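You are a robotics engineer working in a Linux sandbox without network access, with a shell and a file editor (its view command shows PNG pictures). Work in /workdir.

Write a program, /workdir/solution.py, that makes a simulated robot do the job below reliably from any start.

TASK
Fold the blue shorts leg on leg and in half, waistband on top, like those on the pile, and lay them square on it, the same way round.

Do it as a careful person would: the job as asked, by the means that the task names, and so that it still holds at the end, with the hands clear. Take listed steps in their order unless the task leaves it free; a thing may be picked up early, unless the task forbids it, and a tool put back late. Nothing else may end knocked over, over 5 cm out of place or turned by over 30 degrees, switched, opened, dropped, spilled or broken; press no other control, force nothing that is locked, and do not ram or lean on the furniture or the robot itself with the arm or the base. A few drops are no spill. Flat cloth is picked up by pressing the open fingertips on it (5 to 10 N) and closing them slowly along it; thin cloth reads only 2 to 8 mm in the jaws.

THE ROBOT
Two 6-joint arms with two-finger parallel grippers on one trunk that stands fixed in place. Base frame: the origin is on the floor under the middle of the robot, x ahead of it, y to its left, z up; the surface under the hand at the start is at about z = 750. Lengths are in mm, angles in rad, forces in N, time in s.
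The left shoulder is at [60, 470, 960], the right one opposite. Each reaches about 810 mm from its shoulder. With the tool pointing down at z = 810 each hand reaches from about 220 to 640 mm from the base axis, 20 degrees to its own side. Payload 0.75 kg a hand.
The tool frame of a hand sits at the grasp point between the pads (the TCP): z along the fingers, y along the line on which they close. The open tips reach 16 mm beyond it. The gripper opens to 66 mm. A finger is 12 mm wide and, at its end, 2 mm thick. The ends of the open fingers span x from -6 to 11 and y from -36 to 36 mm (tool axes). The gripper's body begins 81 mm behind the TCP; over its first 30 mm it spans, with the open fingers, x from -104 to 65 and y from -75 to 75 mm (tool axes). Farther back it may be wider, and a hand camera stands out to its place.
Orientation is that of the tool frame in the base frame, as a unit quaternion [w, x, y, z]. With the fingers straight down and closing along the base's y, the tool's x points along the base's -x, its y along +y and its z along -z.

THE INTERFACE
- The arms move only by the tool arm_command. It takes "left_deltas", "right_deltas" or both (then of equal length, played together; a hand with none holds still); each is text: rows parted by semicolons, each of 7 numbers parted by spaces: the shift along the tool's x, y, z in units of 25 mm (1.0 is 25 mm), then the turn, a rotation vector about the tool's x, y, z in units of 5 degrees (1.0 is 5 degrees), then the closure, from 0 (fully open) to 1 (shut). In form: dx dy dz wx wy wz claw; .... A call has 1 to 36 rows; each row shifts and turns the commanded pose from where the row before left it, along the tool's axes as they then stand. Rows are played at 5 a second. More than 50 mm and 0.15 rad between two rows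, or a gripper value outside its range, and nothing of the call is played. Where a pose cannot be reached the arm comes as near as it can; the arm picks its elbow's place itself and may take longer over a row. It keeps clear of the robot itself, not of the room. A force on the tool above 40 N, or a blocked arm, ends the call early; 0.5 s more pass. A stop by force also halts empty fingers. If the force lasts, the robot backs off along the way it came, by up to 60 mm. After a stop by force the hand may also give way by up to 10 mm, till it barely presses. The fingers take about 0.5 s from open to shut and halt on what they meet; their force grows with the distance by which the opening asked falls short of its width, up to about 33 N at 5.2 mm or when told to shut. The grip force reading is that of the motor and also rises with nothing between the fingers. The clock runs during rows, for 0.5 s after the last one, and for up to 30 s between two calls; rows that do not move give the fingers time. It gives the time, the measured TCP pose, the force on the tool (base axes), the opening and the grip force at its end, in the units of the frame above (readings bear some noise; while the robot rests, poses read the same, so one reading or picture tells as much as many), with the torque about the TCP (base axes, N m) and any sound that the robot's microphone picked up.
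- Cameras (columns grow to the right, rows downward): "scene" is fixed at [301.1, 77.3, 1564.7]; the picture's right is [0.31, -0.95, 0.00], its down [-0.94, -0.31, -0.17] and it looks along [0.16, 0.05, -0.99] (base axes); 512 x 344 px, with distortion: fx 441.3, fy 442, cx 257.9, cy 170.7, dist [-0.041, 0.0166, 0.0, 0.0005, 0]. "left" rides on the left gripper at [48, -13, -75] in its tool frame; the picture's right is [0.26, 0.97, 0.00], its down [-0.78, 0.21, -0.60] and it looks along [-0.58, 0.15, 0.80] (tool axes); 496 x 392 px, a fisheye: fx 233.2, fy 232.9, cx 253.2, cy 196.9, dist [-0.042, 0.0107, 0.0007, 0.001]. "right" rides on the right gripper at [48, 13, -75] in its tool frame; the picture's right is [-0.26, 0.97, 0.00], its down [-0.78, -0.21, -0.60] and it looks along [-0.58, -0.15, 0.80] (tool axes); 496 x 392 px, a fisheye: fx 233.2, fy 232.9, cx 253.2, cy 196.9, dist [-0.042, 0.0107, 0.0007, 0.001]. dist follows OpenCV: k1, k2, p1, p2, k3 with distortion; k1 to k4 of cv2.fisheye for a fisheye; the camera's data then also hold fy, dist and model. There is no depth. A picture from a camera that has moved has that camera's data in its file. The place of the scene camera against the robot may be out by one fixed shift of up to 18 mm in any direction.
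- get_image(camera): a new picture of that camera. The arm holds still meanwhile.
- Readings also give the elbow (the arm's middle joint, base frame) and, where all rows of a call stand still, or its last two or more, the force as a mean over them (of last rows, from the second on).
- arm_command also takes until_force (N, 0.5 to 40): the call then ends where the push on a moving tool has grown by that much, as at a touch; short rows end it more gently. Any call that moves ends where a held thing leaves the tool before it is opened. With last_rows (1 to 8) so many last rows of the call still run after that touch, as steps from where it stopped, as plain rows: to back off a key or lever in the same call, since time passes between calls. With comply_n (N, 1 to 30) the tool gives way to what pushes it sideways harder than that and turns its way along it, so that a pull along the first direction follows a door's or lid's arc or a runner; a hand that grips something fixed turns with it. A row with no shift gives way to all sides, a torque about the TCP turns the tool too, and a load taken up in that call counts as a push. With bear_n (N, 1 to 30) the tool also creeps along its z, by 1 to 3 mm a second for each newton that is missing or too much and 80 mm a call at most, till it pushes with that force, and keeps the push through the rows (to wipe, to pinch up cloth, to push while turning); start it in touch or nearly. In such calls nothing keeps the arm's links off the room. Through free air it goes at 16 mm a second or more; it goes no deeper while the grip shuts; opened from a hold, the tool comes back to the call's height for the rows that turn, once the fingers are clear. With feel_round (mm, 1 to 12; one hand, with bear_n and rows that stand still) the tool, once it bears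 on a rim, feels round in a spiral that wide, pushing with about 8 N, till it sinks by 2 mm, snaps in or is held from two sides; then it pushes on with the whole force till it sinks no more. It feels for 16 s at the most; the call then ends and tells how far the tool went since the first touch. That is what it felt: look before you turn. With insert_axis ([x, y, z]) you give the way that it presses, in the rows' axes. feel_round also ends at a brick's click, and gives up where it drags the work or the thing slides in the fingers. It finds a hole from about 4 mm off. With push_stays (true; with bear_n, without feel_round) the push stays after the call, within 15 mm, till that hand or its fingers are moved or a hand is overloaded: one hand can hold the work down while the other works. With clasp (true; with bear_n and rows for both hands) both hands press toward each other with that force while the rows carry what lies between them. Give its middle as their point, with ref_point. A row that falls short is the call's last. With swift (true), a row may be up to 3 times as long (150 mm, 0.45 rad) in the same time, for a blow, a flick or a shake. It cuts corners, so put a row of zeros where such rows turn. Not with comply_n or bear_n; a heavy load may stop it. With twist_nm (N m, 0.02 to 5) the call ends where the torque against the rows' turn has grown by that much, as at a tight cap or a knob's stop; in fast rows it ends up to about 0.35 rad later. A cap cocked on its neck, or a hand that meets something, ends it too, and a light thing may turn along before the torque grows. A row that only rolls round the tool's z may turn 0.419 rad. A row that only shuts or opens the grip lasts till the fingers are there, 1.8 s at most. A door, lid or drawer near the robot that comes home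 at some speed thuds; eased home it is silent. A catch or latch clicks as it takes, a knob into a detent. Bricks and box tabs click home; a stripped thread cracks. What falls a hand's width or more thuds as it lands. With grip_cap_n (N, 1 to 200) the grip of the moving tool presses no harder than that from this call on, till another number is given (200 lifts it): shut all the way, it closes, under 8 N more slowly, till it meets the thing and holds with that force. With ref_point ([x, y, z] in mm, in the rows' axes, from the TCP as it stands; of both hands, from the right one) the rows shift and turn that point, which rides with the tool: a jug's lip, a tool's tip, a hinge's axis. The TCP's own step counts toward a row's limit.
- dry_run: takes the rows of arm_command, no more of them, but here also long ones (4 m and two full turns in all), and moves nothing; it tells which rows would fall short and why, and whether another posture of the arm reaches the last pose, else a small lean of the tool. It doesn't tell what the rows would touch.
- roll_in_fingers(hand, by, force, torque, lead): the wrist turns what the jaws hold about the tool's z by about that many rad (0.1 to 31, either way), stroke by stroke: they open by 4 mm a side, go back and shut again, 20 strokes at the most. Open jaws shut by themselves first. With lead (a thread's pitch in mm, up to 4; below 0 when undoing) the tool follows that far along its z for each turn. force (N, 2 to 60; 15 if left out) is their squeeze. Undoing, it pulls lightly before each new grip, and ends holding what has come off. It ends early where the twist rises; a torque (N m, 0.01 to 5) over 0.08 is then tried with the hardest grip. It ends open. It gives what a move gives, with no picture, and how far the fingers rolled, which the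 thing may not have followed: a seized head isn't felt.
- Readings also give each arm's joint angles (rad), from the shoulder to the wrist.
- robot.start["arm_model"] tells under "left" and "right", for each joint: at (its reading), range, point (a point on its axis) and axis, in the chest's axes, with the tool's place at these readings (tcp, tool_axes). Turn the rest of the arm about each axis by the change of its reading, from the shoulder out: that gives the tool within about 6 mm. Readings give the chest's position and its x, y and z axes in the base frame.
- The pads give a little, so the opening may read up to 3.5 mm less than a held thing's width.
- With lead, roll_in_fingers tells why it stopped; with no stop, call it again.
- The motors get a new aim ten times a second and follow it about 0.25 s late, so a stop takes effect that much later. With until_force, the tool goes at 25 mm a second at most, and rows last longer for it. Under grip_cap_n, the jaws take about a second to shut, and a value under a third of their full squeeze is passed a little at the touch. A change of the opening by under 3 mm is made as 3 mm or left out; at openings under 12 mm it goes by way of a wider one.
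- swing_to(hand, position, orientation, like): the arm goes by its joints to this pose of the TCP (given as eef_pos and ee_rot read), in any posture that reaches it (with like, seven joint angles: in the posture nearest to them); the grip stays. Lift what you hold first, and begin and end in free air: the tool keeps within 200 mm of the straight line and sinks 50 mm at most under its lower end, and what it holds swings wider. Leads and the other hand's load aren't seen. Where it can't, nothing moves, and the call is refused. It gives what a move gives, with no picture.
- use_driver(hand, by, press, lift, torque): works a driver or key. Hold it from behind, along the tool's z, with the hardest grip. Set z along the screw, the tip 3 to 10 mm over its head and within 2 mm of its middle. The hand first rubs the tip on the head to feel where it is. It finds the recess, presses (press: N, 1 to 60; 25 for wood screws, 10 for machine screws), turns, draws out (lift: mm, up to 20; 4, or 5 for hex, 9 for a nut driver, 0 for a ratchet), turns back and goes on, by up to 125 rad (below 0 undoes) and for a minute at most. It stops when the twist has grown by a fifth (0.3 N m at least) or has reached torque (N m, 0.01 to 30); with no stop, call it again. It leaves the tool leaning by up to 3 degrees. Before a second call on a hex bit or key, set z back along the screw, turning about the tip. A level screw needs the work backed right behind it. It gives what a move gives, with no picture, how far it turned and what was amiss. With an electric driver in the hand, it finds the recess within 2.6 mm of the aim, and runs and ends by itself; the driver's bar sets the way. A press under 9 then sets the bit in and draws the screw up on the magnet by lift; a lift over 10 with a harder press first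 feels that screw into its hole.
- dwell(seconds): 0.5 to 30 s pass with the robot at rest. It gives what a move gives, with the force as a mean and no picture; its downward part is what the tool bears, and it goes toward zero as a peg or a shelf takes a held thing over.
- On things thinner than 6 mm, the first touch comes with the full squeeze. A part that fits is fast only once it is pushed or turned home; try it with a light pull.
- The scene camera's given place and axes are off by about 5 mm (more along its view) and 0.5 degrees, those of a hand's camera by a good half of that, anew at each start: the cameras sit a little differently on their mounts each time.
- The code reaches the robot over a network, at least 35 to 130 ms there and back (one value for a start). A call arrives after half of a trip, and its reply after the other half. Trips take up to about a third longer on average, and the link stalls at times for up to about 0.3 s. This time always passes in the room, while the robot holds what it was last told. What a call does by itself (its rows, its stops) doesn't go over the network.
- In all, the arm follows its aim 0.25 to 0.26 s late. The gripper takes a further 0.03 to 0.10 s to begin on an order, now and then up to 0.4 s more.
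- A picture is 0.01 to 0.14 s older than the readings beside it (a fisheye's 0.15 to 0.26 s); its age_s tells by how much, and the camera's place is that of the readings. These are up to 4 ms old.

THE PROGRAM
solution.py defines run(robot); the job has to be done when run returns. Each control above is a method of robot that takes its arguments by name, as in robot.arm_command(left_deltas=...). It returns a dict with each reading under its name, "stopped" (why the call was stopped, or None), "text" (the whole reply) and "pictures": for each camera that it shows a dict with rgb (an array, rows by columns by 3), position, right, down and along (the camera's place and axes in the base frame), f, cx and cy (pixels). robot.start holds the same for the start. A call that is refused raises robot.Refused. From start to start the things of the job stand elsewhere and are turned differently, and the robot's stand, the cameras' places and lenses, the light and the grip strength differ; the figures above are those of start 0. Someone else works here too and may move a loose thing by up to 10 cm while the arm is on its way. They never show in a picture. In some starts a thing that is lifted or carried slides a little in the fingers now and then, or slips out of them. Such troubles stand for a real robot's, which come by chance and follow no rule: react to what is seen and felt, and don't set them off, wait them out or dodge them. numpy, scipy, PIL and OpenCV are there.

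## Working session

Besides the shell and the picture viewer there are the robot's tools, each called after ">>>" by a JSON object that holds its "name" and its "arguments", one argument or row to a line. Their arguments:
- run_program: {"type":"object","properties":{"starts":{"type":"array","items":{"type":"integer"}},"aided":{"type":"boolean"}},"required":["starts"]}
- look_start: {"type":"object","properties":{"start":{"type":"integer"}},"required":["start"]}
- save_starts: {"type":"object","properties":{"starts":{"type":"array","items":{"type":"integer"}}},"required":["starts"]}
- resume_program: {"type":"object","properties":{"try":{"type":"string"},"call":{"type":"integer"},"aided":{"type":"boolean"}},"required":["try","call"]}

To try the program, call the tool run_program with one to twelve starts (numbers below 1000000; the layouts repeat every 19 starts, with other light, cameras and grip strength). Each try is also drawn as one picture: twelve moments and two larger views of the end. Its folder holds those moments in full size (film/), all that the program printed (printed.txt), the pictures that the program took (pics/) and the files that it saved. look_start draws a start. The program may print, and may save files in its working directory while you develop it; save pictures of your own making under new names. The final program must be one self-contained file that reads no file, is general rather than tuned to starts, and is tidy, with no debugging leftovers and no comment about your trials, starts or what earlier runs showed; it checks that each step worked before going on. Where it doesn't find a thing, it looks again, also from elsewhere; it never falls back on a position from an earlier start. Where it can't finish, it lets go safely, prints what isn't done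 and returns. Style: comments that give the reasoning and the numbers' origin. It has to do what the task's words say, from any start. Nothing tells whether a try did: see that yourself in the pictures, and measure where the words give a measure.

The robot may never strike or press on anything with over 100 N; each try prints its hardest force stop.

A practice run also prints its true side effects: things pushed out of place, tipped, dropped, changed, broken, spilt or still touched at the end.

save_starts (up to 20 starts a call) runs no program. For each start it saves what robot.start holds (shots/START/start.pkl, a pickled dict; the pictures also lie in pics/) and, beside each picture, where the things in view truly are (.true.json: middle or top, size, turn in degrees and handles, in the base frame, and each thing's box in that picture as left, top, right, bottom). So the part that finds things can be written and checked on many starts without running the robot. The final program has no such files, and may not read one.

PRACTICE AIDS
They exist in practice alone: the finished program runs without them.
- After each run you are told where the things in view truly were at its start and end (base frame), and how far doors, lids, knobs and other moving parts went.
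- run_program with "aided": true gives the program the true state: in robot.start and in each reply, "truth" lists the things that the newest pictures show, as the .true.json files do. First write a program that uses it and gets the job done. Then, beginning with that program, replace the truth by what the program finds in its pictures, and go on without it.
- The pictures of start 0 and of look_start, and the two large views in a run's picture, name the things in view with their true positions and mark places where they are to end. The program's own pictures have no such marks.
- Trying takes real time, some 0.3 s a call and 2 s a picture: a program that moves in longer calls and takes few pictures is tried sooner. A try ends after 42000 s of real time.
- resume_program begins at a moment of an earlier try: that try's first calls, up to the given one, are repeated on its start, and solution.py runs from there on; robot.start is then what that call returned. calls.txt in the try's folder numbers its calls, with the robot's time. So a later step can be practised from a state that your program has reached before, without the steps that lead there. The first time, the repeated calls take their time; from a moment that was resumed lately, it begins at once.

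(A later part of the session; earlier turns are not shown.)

```bash
cd /workdir; wc -l src/*.py work/dbg.py; cat src/a_core.py
```

```text
  284 src/a_core.py
  211 src/b_vision.py
  529 src/c_job.py
   83 work/dbg.py
 1107 total
import cv2
import numpy as np
from scipy.ndimage import distance_transform_edt, map_coordinates
from scipy.optimize import least_squares
from scipy.spatial.transform import Rotation

TABLE = 750.0        # height of the table top
CLOTH = 754.0        # height at which the outline of flat cloth shows
TIP = 16.0           # the fingertips reach this far beyond the TCP
WRIST = 216.0        # fingertips to wrist centre
ARM_SPAN = 585.0     # shoulder to wrist centre: 606 when stretched, less a margin
UP = np.array([0.0, 0.0, 1.0])
HANDS = ('left', 'right')


class Trouble(Exception):
    """A step did not work."""


# ---------------------------------------------------------------- geometry

def turn(vector):
    """Rotation matrix of a rotation vector in rad."""
    return cv2.Rodrigues(np.asarray(vector, float))[0]


def turn_between(a, b):
    """Rotation vector, in the axes of a, that takes orientation a to b."""
    return Rotation.from_matrix(a.T @ b).as_rotvec()


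def heading(degrees):
    a = np.radians(degrees)
    return np.array([np.cos(a), np.sin(a), 0.0])


def bearing(vector):
    return float(np.degrees(np.arctan2(vector[1], vector[0])))


def at_height(point, z):
    return np.array([point[0], point[1], z], float)


def orient(yaw=0.0, lean=0.0, toward=0.0):
    """Fingers down, closing across the heading `yaw`, their tips then leant toward `toward`."""
    return turn(np.radians(lean) * heading(toward - 90)) @ turn(np.radians(yaw) * UP) @ np.diag([-1.0, 1.0, -1.0])


class Frame:
    """A place on the table: u runs along the heading `yaw`, v to the left of it."""

    def __init__(self, x, y, yaw):
        self.origin, self.yaw = np.array([x, y, 0.0]), float(yaw)
        self.u, self.v = heading(yaw), heading(yaw + 90)

    def point(self, u, v, z=CLOTH):
        return self.origin + u * self.u + v * self.v + z * UP

    def local(self, points):
        return (np.asarray(points)[..., :2] - self.origin[:2]) @ np.array([self.u[:2], self.v[:2]]).T

    def place(self, other):
        """The frame that is `other` in this one's coordinates."""
        return Frame(*self.point(*other.origin[:2])[:2], self.yaw + other.yaw)

    def seen_from(self, other):
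        """This frame in the other's coordinates."""
        return Frame(*other.local(self.origin), self.yaw - other.yaw)

    def near(self, other, distance, degrees):
        return np.linalg.norm(self.origin - other.origin) < distance and abs(self.yaw - other.yaw) < degrees

    def values(self):
        return np.array([self.origin[0], self.origin[1], self.yaw])


# -------------------------------------------------------------------- arms

class Arm:
    """Kinematics of one arm, and the difference between its readings and where it truly is.

    That difference is modelled as six joint offsets (degrees) and one shift (mm), which are
    measured at every start. Poses are pairs (point between the fingertips, orientation).
    """
    JOINTS = [0, 1, 3, 4, 5, 6]   # the third of the seven listed joints is fixed

    def __init__(self, name, start):
        model = start['arm_model'][name]
        chest, axes = np.array(start['chest position']), np.array(start['chest axes'])
        self.name = name
        self.points = chest + np.array(model['point'])[self.JOINTS] @ axes
        self.axes = np.array(model['axis'])[self.JOINTS] @ axes
        self.tool = (np.array(model['tool_axes']) @ axes).T
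        self.tip = chest + np.array(model['tcp']) @ axes + TIP * self.tool[:, 2]
        self.zero = np.array(model['at'])[self.JOINTS]
        self.limits = np.array(model['range'])[self.JOINTS].T
        self.shoulder = self.points[1]
        self.offsets = np.zeros(9)
        self.read(start)
        self.command = self.reading
        self.claw = float(np.clip(1 - self.gap / 66, 0, 1))

    def read(self, reply):
        w, x, y, z = reply[self.name + '_ee_rot']
        rotation = Rotation.from_quat([x, y, z, w]).as_matrix()
        self.reading = (np.array(reply[self.name + '_eef_pos']) + TIP * rotation[:, 2], rotation)
        self.joints = np.array(reply[self.name + '_joint angles'])[self.JOINTS]
        self.gap = reply[self.name + '_finger_gap']
        self.squeeze = reply[self.name + '_finger_force']
        self.force = np.array(reply[self.name + '_ft_force'])
        self.torque = np.array(reply[self.name + '_ft_torque'])

    def chain(self, joints):
        """Fingertip pose and its Jacobian (per rad) at these joint angles."""
        points, axes = np.vstack([self.points, self.tip]), np.vstack([self.axes, self.tool.T])
        for i, angle in enumerate(joints - self.zero):
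            rotation = turn(axes[i] / np.linalg.norm(axes[i]) * angle)
            points[i + 1:] = points[i] + (points[i + 1:] - points[i]) @ rotation.T
            axes[i + 1:] = axes[i + 1:] @ rotation.T
        return points[6], axes[6:].T, np.vstack([np.cross(axes[:6], points[6] - points[:6]).T, axes[:6].T])

    def solve(self, pose, joints):
        """Joint angles for a pose, by damped Newton steps from `joints`."""
        weight = np.array([1, 1, 1, 300, 300, 300])
        for _ in range(40):
            tip, rotation, jacobian = self.chain(joints)
            miss = np.r_[pose[0] - tip, rotation @ turn_between(rotation, pose[1])] * weight
            jacobian = jacobian * weight[:, None]
            step = np.linalg.solve(jacobian.T @ jacobian + 400 * np.eye(6), jacobian.T @ miss)
            joints = np.clip(joints + step / max(1, np.abs(step).max() / 0.3), *self.limits)
            if np.abs(step).max() < 0.003:
                break
        return joints

    def sensitivity(self, joints):
        """How the nine offsets shift (mm) and turn (degrees) the fingertips."""
        jacobian = self.chain(joints)[2]
        jacobian[:3] *= np.pi / 180
        return np.c_[jacobian, np.eye(6)[:, :3]]

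    def pose(self):
        """Where the hand truly is."""
        error = self.sensitivity(self.joints) @ self.offsets
        return self.reading[0] + error[:3], turn(np.radians(error[3:])) @ self.reading[1]

    def commanded_height(self):
        """The true height that the command stands for; it lies below what the hand presses on."""
        return self.pose()[0][2] + self.command[0][2] - self.reading[0][2]

    def as_read(self, pose, joints):
        """The reading, and the joint angles, at which the hand truly has this pose."""
        reading = pose
        for _ in range(2):
            joints = self.solve(reading, joints)
            error = self.sensitivity(joints) @ self.offsets
            reading = (pose[0] - error[:3], turn(-np.radians(error[3:])) @ pose[1])
        return reading, joints

    def reaches(self, tip, rotation, span=ARM_SPAN):
        return np.linalg.norm(tip - WRIST * rotation[:, 2] - self.shoulder) < span

    def holds(self):
        """Shut on nothing, the jaws read 0; on cloth, 2 to 8 mm."""
        return 1.0 < self.gap < 12

    def outstretched(self, tip, yaw, span=ARM_SPAN - 10, least=0):
        """Pose at `tip` that leans away from the shoulder no more than reach demands."""
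        tip = np.asarray(tip, float)
        for lean in range(least, 70):
            rotation = orient(yaw, lean, bearing(tip - self.shoulder))
            if self.reaches(tip, rotation, span):
                break
        return tip, rotation

    def level(self, tip, yaw):
        """Pose at `tip` with both fingertips at one height, turned from `yaw` no more than reach demands."""
        for aside in sorted(range(-60, 61, 5), key=abs):
            toward = yaw + aside if heading(yaw + aside) @ (tip - self.shoulder) > 0 else yaw + aside + 180
            for lean in range(0, 32, 2):
                if self.reaches(tip, orient(yaw + aside, lean, toward)):
                    return tip, orient(yaw + aside, lean, toward)
        raise Trouble(f'the {self.name} hand cannot reach the cloth')


class Hands:
    """Moves the two arms through true poses."""

    def __init__(self, robot):
        self.robot = robot
        self.arms = {name: Arm(name, robot.start) for name in HANDS}
        self.time = robot.start['t']

    def __getitem__(self, name):
        return self.arms[name]

    def play(self, paths, **options):
        """Plays rows (tip, orientation, closure) given as readings; tells why it stopped, if so."""
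        for first in range(0, len(next(iter(paths.values()))), 36):
            texts = {}
            for name, path in paths.items():
                arm, rows = self[name], []
                for tip, rotation, arm.claw in path[first:first + 36]:
                    old_tip, old = arm.command
                    shift = old.T @ (tip - old_tip - TIP * (rotation - old)[:, 2]) / 25
                    rows.append(' '.join('%.4f' % v for v in (*shift, *np.degrees(turn_between(old, rotation)) / 5, arm.claw)))
                    arm.command = (tip, rotation)
                texts[name + '_deltas'] = '; '.join(rows)
            reply = self.robot.arm_command(**texts, **options)
            self.time = reply['t']
            for arm in self.arms.values():
                arm.read(reply)
            # A call also ends early where a row is out of reach; friction alone leaves under 40 mm.
            behind = 'bear_n' not in options and any(np.linalg.norm(self[name].command[0] - self[name].reading[0]) > 55 for name in paths)
            if reply['stopped'] or behind:
                self.resync(*paths)
                return reply['stopped'] or 'fell short'
        return None

    def follow(self, ways, step=44.0, hold=0, **options):
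        """Straight moves through waypoints given as readings; the hands pass theirs together."""
        last = {name: (*self[name].command, self[name].claw) for name in ways}
        paths = {name: [] for name in ways}
        for goals in zip(*ways.values()):
            spins = [turn_between(last[name][1], goal[1]) for name, goal in zip(ways, goals)]
            # Rows may be 50 mm and 0.15 rad long, swift ones three times that.
            most = 0.42 if options.get('swift') else 0.14
            rows = max(max(np.linalg.norm(goal[0] - last[name][0]) / step, np.linalg.norm(spin) / most)
                       for name, goal, spin in zip(ways, goals, spins))
            rows = max(1, int(np.ceil(rows)))
            for name, goal, spin in zip(ways, goals, spins):
                tip, rotation, claw = last[name]
                last[name] = (goal[0], goal[1], goal[2] if len(goal) > 2 else claw)
                paths[name] += [(tip + (goal[0] - tip) * s, rotation @ turn(spin * s), claw + (last[name][2] - claw) * s)
                                for s in np.arange(1, rows + 1) / rows]
        return self.play({name: path + path[-1:] * hold for name, path in paths.items()}, **options)

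    def move(self, ways, lead=False, **options):
        """Like follow, through true poses (tip, orientation[, closure]).

        With `lead`, the command stays as far ahead as the hand now trails it: exact while a move goes on one way.
        """
        readings = {}
        for name, way in ways.items():
            arm = self[name]
            joints, ahead, readings[name] = arm.joints, lead * (arm.command[0] - arm.reading[0]), []
            for goal in way:
                (tip, rotation), joints = arm.as_read(goal[:2], joints)
                readings[name].append((tip + ahead, rotation, *goal[2:]))
        return self.follow(readings, **options)

    def shift(self, shifts, claw=None, **options):
        """Moves hands by these vectors from where they are told to be."""
        return self.follow({name: [(self[name].command[0] + by, self[name].command[1], self[name].claw if claw is None else claw)]
                            for name, by in shifts.items()}, **options)

    def settle(self, poses, tolerance=2.0, tries=3):
        """Friction leaves the hand up to 10 mm off its command: aim past by what is missing."""
        for _ in range(tries):
            ways = {}
            for name, (tip, rotation) in poses.items():
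                arm = self[name]
                now = arm.pose()
                miss, spin = tip - now[0], turn_between(now[1], rotation)
                if np.linalg.norm(miss * [1, 1, 0.5]) > tolerance or np.linalg.norm(spin) > 0.02:
                    ways[name] = [(arm.command[0] + miss * min(1, 25 / np.linalg.norm(miss)), arm.command[1] @ turn(spin))]
            if not ways:
                return
            self.follow(ways)

    def resync(self, *names):
        """After contact the command is not known exactly; in free air it is near the reading."""
        for name in names:
            self[name].command = self[name].reading

    def bear(self, name, closures, force, **options):
        """Presses straight down with that force, for one still row per closure."""
        arm = self[name]
        before = arm.reading[0]
        self.play({name: [(*arm.command, closure) for closure in closures]},
                  bear_n=force, insert_axis=[float(v) for v in arm.command[1].T @ -UP], **options)
        # The soft arm presses with its command about 1.2 mm per newton below the hand.
        arm.command = (at_height(arm.command[0], arm.reading[0][2] - 1.2 * force), arm.command[1])
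        return before[2] - arm.reading[0][2]
```

```bash
cd /workdir; cat src/b_vision.py
```

```text
# ------------------------------------------------------------------ vision

BLUE, BEIGE = 'blue', 'beige'


def sample(image, pixels):
    return map_coordinates(np.asarray(image, np.float32), [pixels[..., 1], pixels[..., 0]], order=1, mode='constant')


class View:
    """A picture, with its camera placed as the present calibration has it."""

    def __init__(self, picture, mount):
        self.picture, self.mount = picture, mount
        self.rgb = np.asarray(picture['rgb'], np.float32)
        self.given = (np.array(picture['position'], float), np.array([picture[k] for k in ('right', 'down', 'along')], float))
        self.focal, self.centre = np.array([picture['f'], picture['fy']]), np.array([picture['cx'], picture['cy']])
        if isinstance(mount, Arm):
            self.pivot, self.sensitivity = mount.reading[0], mount.sensitivity(mount.joints)
        else:
            self.pivot, self.sensitivity = self.given[0], np.eye(6)
        red, blue = self.rgb[..., 0], self.rgb[..., 2]
        # Against the white table, blue cloth has a tint of about 0.4, the beige pile -0.13, the floor -0.4.
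        tint = (blue - red) / (blue + red + 20)
        table = (np.abs(tint) < 0.08) & (self.rgb.min(2) > 100)
        cast = float(np.median(blue[table] / red[table])) if table.any() else 1.0
        # The excess of blue is zero on the table, lit or shaded, and linear across a blurred edge.
        self.excess = cv2.GaussianBlur(blue - cast * red, (0, 0), 0.7)
        self.tint = self.excess / (cv2.GaussianBlur(blue + red, (0, 0), 0.7) + 20)
        light = self.rgb.max(2) > 90
        self.blue = (self.tint > 0.22) & (blue > 40)
        self.beige = (self.tint < -0.065) & (self.tint > -0.26) & light
        self.table = (np.abs(self.tint) < 0.05) & light
        # The black robot is neither blue nor surely something else.
        self.other = (self.tint < 0.15) & light
        self.borders = {BLUE: self.border(self.excess, self.blue, self.other),
                        BEIGE: self.border(-self.excess, self.beige, self.table)}

    def camera(self, offsets=None):
        error = self.sensitivity @ (self.mount.offsets if offsets is None else offsets)
        rotation = turn(np.radians(error[3:]))
        return self.pivot + error[:3] + rotation @ (self.given[0] - self.pivot), self.given[1] @ rotation.T

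    def distort(self, rays):
        k, (x, y, z) = self.picture['dist'], np.moveaxis(rays, -1, 0)
        if self.picture['model'] == 'fisheye':
            r = np.maximum(np.hypot(x, y), 1e-9)
            angle = np.arctan2(r, z)
            t = angle * angle
            scale = angle * (1 + t * (k[0] + t * (k[1] + t * (k[2] + t * k[3])))) / r
            return np.stack([x * scale, y * scale], -1)
        x, y = x / np.maximum(z, 1e-6), y / np.maximum(z, 1e-6)
        t = np.minimum(x * x + y * y, 1.5)
        scale = 1 + t * (k[0] + t * (k[1] + t * k[4]))
        return np.stack([x * scale + 2 * k[2] * x * y + k[3] * (t + 2 * x * x),
                         y * scale + 2 * k[3] * x * y + k[2] * (t + 2 * y * y)], -1)

    def rays(self, pixels):
        """Directions, in the camera's axes, in which these pixels look."""
        wanted = (pixels - self.centre) / self.focal
        guess = wanted
        for _ in range(8):
            r = np.maximum(np.linalg.norm(guess, axis=-1, keepdims=True), 1e-9)
            angle = r if self.picture['model'] == 'fisheye' else np.arctan(r)
            rays = np.concatenate([guess / r * np.sin(angle), np.cos(angle)], -1)
            guess = guess + wanted - self.distort(rays)
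        return rays

    def pixels(self, points):
        position, axes = self.camera()
        return self.distort((points - position) @ axes.T) * self.focal + self.centre

    def ground(self, rays, z, offsets=None):
        """Where rays meet the level plane at z."""
        position, axes = self.camera(offsets)
        rays = rays @ axes
        return position + rays * ((z - position[2]) / np.minimum(rays[..., 2:], -0.05))

    def border(self, strength, inside, outside):
        """Rays to where `inside` meets `outside`, and to their neighbours one pixel outward."""
        if inside.sum() < 200:
            return np.zeros((2, 0, 3))
        level = 0.45 * np.median(strength[inside])
        contours = cv2.findContours((strength > level).astype(np.uint8), cv2.RETR_LIST, cv2.CHAIN_APPROX_NONE)[0]
        pixels = np.vstack([c[::3, 0] for c in contours if len(c) > 40] + [np.zeros((0, 2), int)])
        slope = np.stack([sample(g, pixels) for g in np.gradient(strength)[::-1]], -1)
        steep = np.linalg.norm(slope, axis=1, keepdims=True) + 1e-6
        out = -slope / steep
        pixels = pixels + out * np.clip((sample(strength, pixels)[:, None] - level) / steep, 0, 1.5)
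        own = (steep[:, 0] > level / 5) & (sample(inside, pixels - 4 * out) > 0.5) & (sample(outside, pixels + 5 * out) > 0.5)
        return self.rays(np.array([pixels[own], pixels[own] + out[own]]))

    def edge(self, colour, z, offsets=None):
        """The edge of cloth of that colour on the plane at z, with each point's uncertainty in mm."""
        points, beside = self.ground(self.borders[colour], z, offsets)
        return points, np.hypot(1.5, np.linalg.norm(points - beside, axis=1))

    def shows(self, mask, points):
        """Which of these points lie in the mask and are not seen too flatly."""
        rays = self.camera()[0] - points
        return (sample(mask, self.pixels(points)) > 0.5) & (rays[..., 2] > 0.35 * np.linalg.norm(rays, axis=-1))

    def shows_moved(self, earlier):
        """Whether, since an earlier picture of this fixed camera, blue cloth has both bared and covered some table."""
        strips = [cv2.erode((a.blue & b.table).astype(np.uint8), np.ones((4, 4))) for a, b in ((self, earlier), (earlier, self))]
        return min(strip.sum() for strip in strips) > 100


class SceneMount:
    """The fixed camera's error: a shift (mm) and a turn (degrees)."""
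    offsets = np.zeros(6)


class Outline:
    """A polygon in (u, v) with its signed distance map."""

    def __init__(self, corners):
        self.corners = np.array(corners, float)
        self.low = self.corners.min(0) - 150
        mask = np.zeros(np.ceil(self.corners.max(0) + 150 - self.low).astype(int), np.uint8)
        cv2.fillPoly(mask, [np.round((self.corners - self.low)[:, ::-1] * 8).astype(np.int32)], 1, shift=3)
        self.map = np.where(mask, 1 - distance_transform_edt(mask), distance_transform_edt(1 - mask))

    def distance(self, uv):
        return map_coordinates(self.map, np.moveaxis(uv - self.low, -1, 0), order=1, mode='nearest')


# One half of the flat shorts, measured in pictures: u from the hems to the waist, v from the
# centre seam. The points run from the crotch round the hem and the hip to the waist.
HALF = [(193, 0), (191, 6), (186, 11), (178, 15), (160, 19), (100, 25), (0, 35), (0, 319), (20, 319), (100, 312),
        (160, 306), (177, 303), (193, 291), (200, 289), (240, 285), (280, 277), (320, 264), (360, 248), (400, 228),
        (430, 213), (445, 203), (486, 201), (483, 120), (483, 0)]
FLAT = Outline(HALF + [(u, -v) for u, v in HALF[-2:0:-1]])
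HALVED = Outline([(u, -v) for u, v in HALF])
# A pair on the pile, from its middle: u from the fold to the waistband, v toward the straight side.
PILE = Outline([(-136, 157), (136, 157), (133, -33), (100, -37), (64, -57), (63, -149), (0, -148), (-100, -138),
                (-128, -127), (-138, -110)])


def search(views, colours, outline, z, around, spread):
    """Coarse pose of an outline: the one, within `spread`, that agrees best with the area of these colours."""
    grid = np.stack(np.meshgrid(np.arange(100, 950, 12.0), np.arange(-650, 950, 12.0), [z]), -1).reshape(-1, 3)
    votes = np.zeros(len(grid))
    for view in views:
        cloth = np.any([getattr(view, colour) for colour in colours], axis=0)
        votes += view.shows(cloth, grid) * 1.0 - view.shows(view.other & ~cloth, grid)
    grid, votes = grid[votes != 0], np.sign(votes[votes != 0])
    best, spread = around.values(), np.array(spread, float)
    for _ in range(4):
        tries = best + np.stack(np.meshgrid(*[np.linspace(-1, 1, 7)] * 3), -1).reshape(-1, 3) * spread
        best = max(tries, key=lambda pose: votes @ (outline.distance(Frame(*pose).local(grid)) < 0))
        spread = spread / 2.5
    return Frame(*best)


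def calibrate(views, shorts):
    """Fits the flat shorts' pose and the errors of the arms and the scene camera to the outline seen.

    Returns the pose and each view's median misfit, in units of its uncertainty.
    """
    mounts = list(dict.fromkeys(view.mount for view in views))
    # Spread of the errors: degrees per joint and mm for an arm; mm and degrees for the scene camera.
    spreads = [[1, 1.5, 1.5, 2.5, 1.5, 3.5, 7, 7, 7] if isinstance(m, Arm) else [10, 10, 10, 0.5, 0.5, 0.5] for m in mounts]
    cuts = np.cumsum([3] + [len(s) for s in spreads])[:-1]

    def misfits(x):
        pose, *parts = np.split(x, cuts)
        frame, found = Frame(*pose), []
        for view in views:
            points, blur = view.edge(BLUE, CLOTH, parts[mounts.index(view.mount)])
            found.append(FLAT.distance(frame.local(points)) / blur)
        return found

    def residuals(x, scale):
        parts = np.split(x, cuts)[1:]
        # Neighbouring edge points err alike, so about ten of them count as one measurement.
        misfit = np.concatenate(misfits(x))
        misfit = np.sign(misfit) * scale * np.sqrt(np.log1p((misfit / scale) ** 2) / 10)
        # The fingertips themselves are only some millimetres off, however the joints share the error.
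        tips = [view.sensitivity[:3] @ parts[mounts.index(view.mount)] / 15 for view in views if isinstance(view.mount, Arm)]
        return np.concatenate([misfit, x[3:] / np.concatenate(spreads), *tips])

    x = np.concatenate([shorts.values()] + [m.offsets for m in mounts])
    for scale in (8.0, 3.0, 1.0):
        x = least_squares(residuals, x, args=(scale,), max_nfev=15).x
    for mount, part in zip(mounts, np.split(x, cuts)[1:]):
        mount.offsets = part
    return Frame(*x[:3]), [np.median(np.abs(m)) if len(m) else 0.0 for m in misfits(x)]


def fit(views, colours, outline, z, frame, keep=lambda u, v: True):
    """Refines an outline's pose on those edge points whose (u, v) pass `keep`.

    Returns the pose and the (u, v) of the points that agree with it.
    """
    points, blur = (np.concatenate(part) for part in zip(*(view.edge(colour, z) for view in views for colour in colours)))
    for scale in (8.0, 3.0, 1.0):
        uv = frame.local(points)
        used = keep(*uv.T) & (np.abs(outline.distance(uv)) < 60)
        if used.sum() < 15:
            return frame, uv[:0]
        frame = Frame(*least_squares(lambda pose: outline.distance(Frame(*pose).local(points[used])) / blur[used],
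                                     frame.values(), loss='cauchy', f_scale=scale).x)
    uv = frame.local(points[used])
    return frame, uv[np.abs(outline.distance(uv)) < 2 * blur[used]]


def locate(views, colours, outline, z, around, spread):
    return fit(views, colours, outline, z, search(views, colours, outline, z, around, spread))
```

```bash
cd /workdir; sed -n 1,330p src/c_job.py
```

```text
# ------------------------------------------------------------ pushing the pile

PILE_TOP = 782.0                        # two pairs of 16 mm
PILE_SEEN = 776.0                       # height at which its outline shows
PACKET_SEEN = 802.0                     # the same for the folded shorts on top of it
PILE_MIDDLE = np.array([-12.0, 12.0])   # centroid of its outline
PILE_GYRATION = 125.0                   # radius of gyration of that outline
# The pile stands beyond the right hand's reach. Here both hands reach all of it.
PARKED = Frame(365, 190, -7)


class PileSide:
    """A straight stretch of the pile's edge, with the pile to its right, and how the open fingertips push it.

    `slants` bound the push's angle off square, as the pads' friction does. To steer by such an angle the
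    hand has to creep along the edge: `creep` gives that per mm pushed, at no slant and per unit of slope.
    The fingers lean by `lean` degrees and meet the edge when told to be `contact` mm outside it.
    """

    def __init__(self, start, end, slants, creep, lean, contact):
        self.start, self.end = np.array(start, float), np.array(end, float)
        self.slants, self.creep, self.lean, self.contact = slants, creep, lean, contact
        self.inward = bearing(self.end - self.start) - 90

    def spot(self, share):
        return self.start + share * (self.end - self.start)

    def pushed(self, pile, share, slant, length):
        """Where a slow push takes the pile: along an arc that bends by the force's moment about its middle."""
        way = self.inward + slant
        lever = np.append(self.spot(share) - PILE_MIDDLE, 0)
        angle = np.degrees(np.cross(lever, heading(way))[2] * length / PILE_GYRATION ** 2)
        middle = pile.point(*PILE_MIDDLE) + length * np.sinc(angle / 360) * heading(pile.yaw + way + angle / 2)
        return Frame(*(middle - Frame(0, 0, pile.yaw + angle).point(*PILE_MIDDLE))[:2], pile.yaw + angle)

    def plan(self, pile, goal):
        """The push (share of the side, slant, length) that ends nearest the goal; a degree counts as 2 mm."""
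        return least_squares(lambda push: (self.pushed(pile, *push).values() - goal.values()) * [1, 1, 2], [0.5, 0, 100],
                             bounds=([0.1, self.slants[0], 0], [0.9, self.slants[1], 600]), x_scale=[0.1, 5, 30]).x

    def pose(self, arm, pile, push, outside, done=0.0):
        """The hand's pose when it has pushed by `done` mm; both fingertips stay on the straight stretch."""
        share, slant, _ = push
        creep = done * (self.creep[0] + self.creep[1] * np.tan(np.radians(slant)))
        spot = self.spot(np.clip(share, 0.2, 0.8)) + (creep * heading(self.inward + 90) - outside * heading(self.inward))[:2]
        pile = self.pushed(pile, share, slant, done)
        tip, yaw = pile.point(*spot, TABLE), pile.yaw + self.inward
        leans = [orient(yaw, lean, yaw) for lean in range(self.lean, -60, -3)]
        return tip, next((rotation for rotation in leans if arm.reaches(tip, rotation, 570)), leans[0])


# On the left the hand leans over the pile, to clear the rail at the table's edge; on the right, away from the cloth.
LEFT_SIDE = PileSide((-100, 157), (100, 157), slants=(-19, 15), creep=(0.0, 0.15), lean=-20, contact=16)
RIGHT_SIDE = PileSide((20, -148), (-100, -135), slants=(-15, 9), creep=(0.04, 0.4), lean=15, contact=-8)


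# --------------------------------------------------------------------- the job

SIDE = {'left': 1, 'right': -1}
PLEAT = 30.0      # a pinch gathers this much cloth from either side: half the opening
LAG = 15.0        # a sinking hand trails its command by this much
# First fold. The centre line is lifted at these distances from the hems, and 6 mm to the right of it,
# because the lower half gives up twice that to the standing pleat.
HEM_GRIP, WAIST_GRIP, GRIP_ASIDE = 50.0, 435.0, -6.0
# The waist grip's (x, y) and the centre line's heading before and after the halves are laid over: from
# as far right as the left hand reaches, by the length of the hanging halves, to where the right hand just
# clears the trunk. At the first, the grips are so high that the halves just brush the table.
HANGING, LAID = np.array([680.0, -10, 40]), np.array([600.0, 242, 15])
WAIST_HIGH, HEM_HIGH = 968.0, 1025.0
# Second fold, in the frame of HALVED: the pairs on the pile keep 270 of the 483 mm on top. The left grip
# is just inside the seam; the right one is far enough inside the edge at -288 to take both halves.
FOLD = 213.0
FOLD_GRIPS = {'left': -20.0, 'right': -246.0}
FOLD_LEANS = {'left': 25, 'right': 33}   # outward, so that the hands stay apart and off the cloth


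class Job:
    def __init__(self, robot):
        self.robot, self.hands, self.scene = robot, Hands(robot), SceneMount()
        self.home = None   # where the pile belongs

    # ---- looking

    def view(self, camera, picture):
        return View(picture, self.scene if camera == 'scene' else self.hands[camera])

    def look(self, camera):
        return self.view(camera, self.robot.get_image(camera=camera)['pictures'][camera])

    def look_from(self, yaw, **tips):
        """Pictures from open hands at these places."""
        self.hands.move({name: [(*self.hands[name].outstretched(tip, yaw), 0)] for name, tip in tips.items()}, hold=1)
        return [self.look(name) for name in tips]

    def overview(self):
        return self.look_from(0, left=[350, 200, 1050], right=[350, -200, 1050]) + [self.look('scene')]

    def survey(self, views):
        """Finds the flat shorts and, by their known outline, the errors of the arms and cameras."""
        for _ in range(3):
            shorts, _ = calibrate(views, search(views, [BLUE], FLAT, CLOTH, Frame(250, 0, 0), (150, 250, 40)))
            for u, z in ((170, 1000), (30, 870)):
                views += self.look_from(shorts.yaw, left=shorts.point(u, 150, z), right=shorts.point(u, -150, z))
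            shorts, misfits = calibrate(views, shorts)
            if max(misfits) < 0.8 and sum(view.borders[BLUE].shape[1] for view in views) > 400:
                return shorts
            # The pictures disagree, so the shorts were moved meanwhile, or they were not seen.
            for mount in (self.scene, *self.hands.arms.values()):
                mount.offsets = np.zeros_like(mount.offsets)
            views = self.overview()
        raise Trouble('the blue shorts were not found lying flat')

    def find_waist(self, seat):
        """Pose of the flat shorts as the part near the waistband has it; the rest may be rucked."""
        for z in (900, 980):
            views = self.look_from(seat.yaw, left=seat.point(360, 20, z))
            found, seen = fit(views, [BLUE], FLAT, CLOTH, seat, lambda u, v: u > 330)
            if len(seen) >= 30:
                return found
        raise Trouble('the waistband was not found')

    def find_piece(self, near):
        """Pose of the halved shorts."""
        views = self.look_from(near.yaw, left=near.point(200, 60, 980), right=near.point(200, -280, 980)) + [self.look('scene')]
        for spread in ((80, 80, 20), (160, 250, 45)):
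            piece, seen = locate(views, [BLUE], HALVED, CLOTH + 8, near, spread)
            if len(seen) >= 80:
                return piece
            views = self.overview()
        raise Trouble('the shorts do not lie leg on leg')

    def find_pile(self, near, loaded=False):
        """Pose of the pile's outline, bare or with the shorts on it."""
        colours, z = ([BEIGE, BLUE], PILE_TOP + 10) if loaded else ([BEIGE], PILE_SEEN)
        for aside in (0, -60, 60, -120):
            views = self.look_from(0, left=near.point(-70, aside, 1030))
            pile, seen = locate(views, colours, PILE, z, near, (120, 200, 40))
            if len(seen) > (25 if loaded else 50):
                if pile.near(near, 120, 90):
                    return pile
                near = pile   # seen from so far aside, the outline is less sure
        raise Trouble('the pile was not found')

    def overhangs(self, pile):
        """By how much the shorts pass the pile's far, near, left and right edge; NaN for one that is out of sight."""
        view = self.look('scene')
        grid = np.stack(np.meshgrid(np.arange(-200, 200, 2.0), np.arange(-220, 220, 2.0)), -1).reshape(-1, 2)
        cloth = grid[view.shows(view.blue, pile.point(grid[:, :1], grid[:, 1:], PACKET_SEEN))]
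        if len(cloth) < 5000:   # a quarter of the folded shorts
            return np.full(4, np.nan)
        outward = np.array([(1, 0), (-1, 0), (0, 1), (0, -1)])
        reach = np.percentile(cloth @ outward.T, 99.7, axis=0)
        beyond = cloth[np.argmax(cloth @ outward.T, axis=0)] + 10 * outward
        visible = view.shows(~view.blue, pile.point(beyond[:, :1], beyond[:, 1:], PACKET_SEEN))
        return np.where(visible, reach - (PILE.corners @ outward.T).max(0), np.nan)

    # ---- touching

    def hover(self, poses, claw, height=12, exact=True):
        self.hands.move({name: [(tip + (height + 30) * UP, rotation, claw), (tip + height * UP, rotation)]
                         for name, (tip, rotation) in poses.items()})
        if exact:
            self.hands.settle({name: (tip + height * UP, rotation) for name, (tip, rotation) in poses.items()})

    def approach(self, poses, claw, exact=True):
        """Hovers over the shorts; backs off and tells so if they were moved while the arms were on their way."""
        before = self.look('scene')
        self.hover(poses, claw, exact=exact)
        if self.look('scene').shows_moved(before):
            self.rise(list(poses), 120)
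            return False
        return True

    def touch(self, name, force, floor=CLOTH):
        """Lowers a hovering hand till it presses with that force."""
        arm = self.hands[name]
        self.hands.bear(name, [arm.claw] * 7, force)
        # Friction can stall the hand in the air for a second, so the higher it stops, the longer it has to stay.
        for doubt in (4, 7, 10, 13, 16):
            if self.hands.bear(name, [arm.claw] * 4, force) < 1.5 and arm.pose()[0][2] < floor + doubt:
                return

    def rise(self, names, height=70):
        self.hands.shift({name: height * UP for name in names})
        self.hands.resync(*names)

    def gather(self, name):
        """Shuts the pressing fingertips slowly along the cloth; tells whether they hold it."""
        arm, closures = self.hands[name], [*np.linspace(0, 0.7, 7)[1:], 1, 1]
        self.hands.bear(name, closures, 6)
        if arm.gap >= 12:
            # The call ended early, as it does when cloth slides from under a finger.
            self.hands.bear(name, [closure for closure in closures if closure > 1 - arm.gap / 66], 6)
        if arm.holds() and arm.squeeze < 15:
            # The fingers halted on the soft pleat: a second bite gives the full squeeze.
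            self.hands.bear(name, [1 - (arm.gap + 5) / 66, 1], 6)
        if not arm.holds():
            self.hands.shift({name: 0 * UP}, claw=0)
            self.rise([name], 60)
        return arm.holds()

    def pinch(self, name, pose):
        self.hover({name: pose}, 0)
        self.touch(name, 6, pose[0][2])
        return self.gather(name)

    def check_grips(self):
        for name in HANDS:
            if not self.hands[name].holds():
                raise Trouble(f'the shorts slipped out of the {name} hand')

    def carry(self, stations, **options):
        """Both hands pass through stations, each a pose for either hand."""
        self.hands.move({name: [station[name] for station in stations] for name in HANDS}, **options)

    def release(self, sweep):
        """Opens just enough to free the pleats, and tips them over by leaving along `sweep`."""
        self.hands.shift({name: 0 * UP for name in HANDS}, claw=0.6)
        self.hands.shift({name: sweep + 35 * UP for name in HANDS}, step=15)
        self.rise(HANDS, 75)

    # ---- first fold

    def leg_poses(self, shorts, lengths):
        """Poses of shut hands that press on the legs near the hems, leaning so that the wrists clear the trunk."""
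        poses = {}
        for name, length in lengths.items():
            arm, side = self.hands[name], SIDE[name]
            end, rotation = shorts.point(45, side * (150 - length)), orient(shorts.yaw, 22, shorts.yaw - 110 * side)
            poses[name] = (shorts.point(45, side * 150), rotation if arm.reaches(end, rotation) else arm.outstretched(end, shorts.yaw)[1])
        return poses

    def slide_legs(self, shorts, lengths):
        """The hovering hands press on the legs and slide them inward by these lengths."""
        for name in lengths:
            self.touch(name, 8)
        self.hands.shift({name: -SIDE[name] * length * shorts.v for name, length in lengths.items()}, step=15)
        self.rise(list(lengths))

    def close_legs(self):
        """Finds the shorts and butts the legs' inner edges, so that one pinch can take both."""
        lengths = {name: 55 for name in HANDS}   # 30 mm to the middle, and 25 that the soft arms and the cloth lose
        views = [self.view(*item) for item in self.robot.start['pictures'].items()]
        for _ in range(3):
            shorts = self.survey(views)
            if self.approach(self.leg_poses(shorts, lengths), 1, exact=False):
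                self.slide_legs(shorts, lengths)
                return shorts
            views = self.overview()
        raise Trouble('the shorts keep being moved')

    def pinch_hems(self, shorts):
        """The right hand takes both legs where they meet, once no gap shows between them."""
        left, right = self.hands['left'], self.hands['right']
        for _ in range(5):
            self.hands.move({'left': [(*left.outstretched(shorts.point(300, 280, 850), 0), 1)],
                             'right': [(*right.outstretched(shorts.point(25, 0, 830), shorts.yaw), 0)]}, hold=1)
            u, v = shorts.local(self.look('right').edge(BLUE, CLOTH)[0]).T
            # A narrow eye stays open below the crotch and marks the middle.
            inner = (np.abs(v) < 60) & (u > HEM_GRIP)
            gap, eye = v[inner & (u < 105)], v[inner & (u < 180)]
            lengths = {name: edge + 25 for name in HANDS if len(gap) >= 4 and (edge := np.percentile(SIDE[name] * gap, 85)) > 0}
            if lengths:
                self.hover(self.leg_poses(shorts, lengths), 1, exact=False)
                self.slide_legs(shorts, lengths)
            elif self.pinch('right', right.level(shorts.point(HEM_GRIP, GRIP_ASIDE + (np.mean(eye) if len(eye) else 0)), shorts.yaw)):
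                return
        raise Trouble('the legs could not be picked up together')

    def swing_waist(self, shorts):
        """Turns the shorts about the held hems till the left hand reaches the waist. Returns their pose there."""
        left, right = self.hands['left'], self.hands['right']
        hem, wrist = right.pose()
        for yaw in range(20, 60, 2):
            if left.reaches(hem + (WAIST_GRIP - HEM_GRIP) * heading(yaw), orient(yaw, 20, yaw), 570):
                break
        hip = shorts.point(400, 165)
        self.hover({'left': left.outstretched(hip, 0)}, 1, exact=False)
        self.touch('left', 7)
        pressing = at_height(hip, left.commanded_height())
        stations = []
        for angle in np.linspace(0, yaw - shorts.yaw, 7)[1:]:
            rotation = turn(np.radians(angle) * UP)
            stations.append({'left': left.outstretched(hem + rotation @ (pressing - hem), angle), 'right': (hem + 8 * UP, rotation @ wrist)})
        self.carry(stations, step=35)
        self.rise(['left'])
        return Frame(*(hem - HEM_GRIP * heading(yaw))[:2], yaw)

    def pinch_waist(self, seat):
        for _ in range(3):
            seat = self.find_waist(seat)
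            if self.pinch('left', self.hands['left'].level(seat.point(WAIST_GRIP, GRIP_ASIDE), seat.yaw)):
                return
        raise Trouble('the waist could not be picked up')

    def ridge(self, place, waist_height, hem_height):
        """Poses of the hands that hold the centre line 4 mm short of taut, with the waist grip at (x, y, heading)."""
        waist, yaw, span = at_height(place, waist_height), place[2], WAIST_GRIP - HEM_GRIP - 4
        hem = at_height(waist - np.sqrt(span ** 2 - (hem_height - waist_height) ** 2) * heading(yaw), hem_height)
        return {'left': self.hands['left'].outstretched(waist, yaw, 590), 'right': self.hands['right'].outstretched(hem, yaw, 555)}

    def lift_centre_line(self):
        """Lifts the centre line till the halves hang face to face, clear of the table, then lowers them onto it."""
        waist = self.hands['left'].pose()[0]
        here, z = np.array([*waist[:2], bearing(waist - self.hands['right'].pose()[0])]), waist[2] + 60
        self.carry([self.ridge(here, z, z)])
        self.hands.resync(*HANDS)
        self.check_grips()
        stations = [self.ridge(here + (HANGING - here) * share, z + (1030 - z) * share, z + (1060 - z) * share)
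                    for share in np.linspace(0, 1, 6)[1:]]
        self.carry(stations + [self.ridge(HANGING, WAIST_HIGH - LAG, HEM_HIGH - LAG)], hold=3)
        self.check_grips()

    def lay_leg_on_leg(self):
        """Draws the hanging halves to the left as they sink, so that they trail out flat to the right."""
        low, stations = 768.0, []   # where the grips end: the height of a standing pleat
        for share in np.linspace(0, 1, 10)[1:]:
            # Level at first, to tip the edges the right way; then down as fast as the cloth pays out.
            high = 1 - np.interp(share, (0, 0.15, 0.3, 0.5, 0.75, 1), (0, 0.03, 0.17, 0.4, 0.7, 1))
            stations.append(self.ridge(HANGING + (LAID - HANGING) * share,
                                       low - LAG + (WAIST_HIGH - low) * high, low - LAG + (HEM_HIGH - low) * high))
        self.carry(stations, step=140, swift=True)
        self.check_grips()

    def fold_leg_on_leg(self):
        """Returns the pose of the halved shorts."""
        shorts = self.close_legs()
        self.home = Frame(420, shorts.origin[1] + 550, 0)   # the pile is looked for to their left
```

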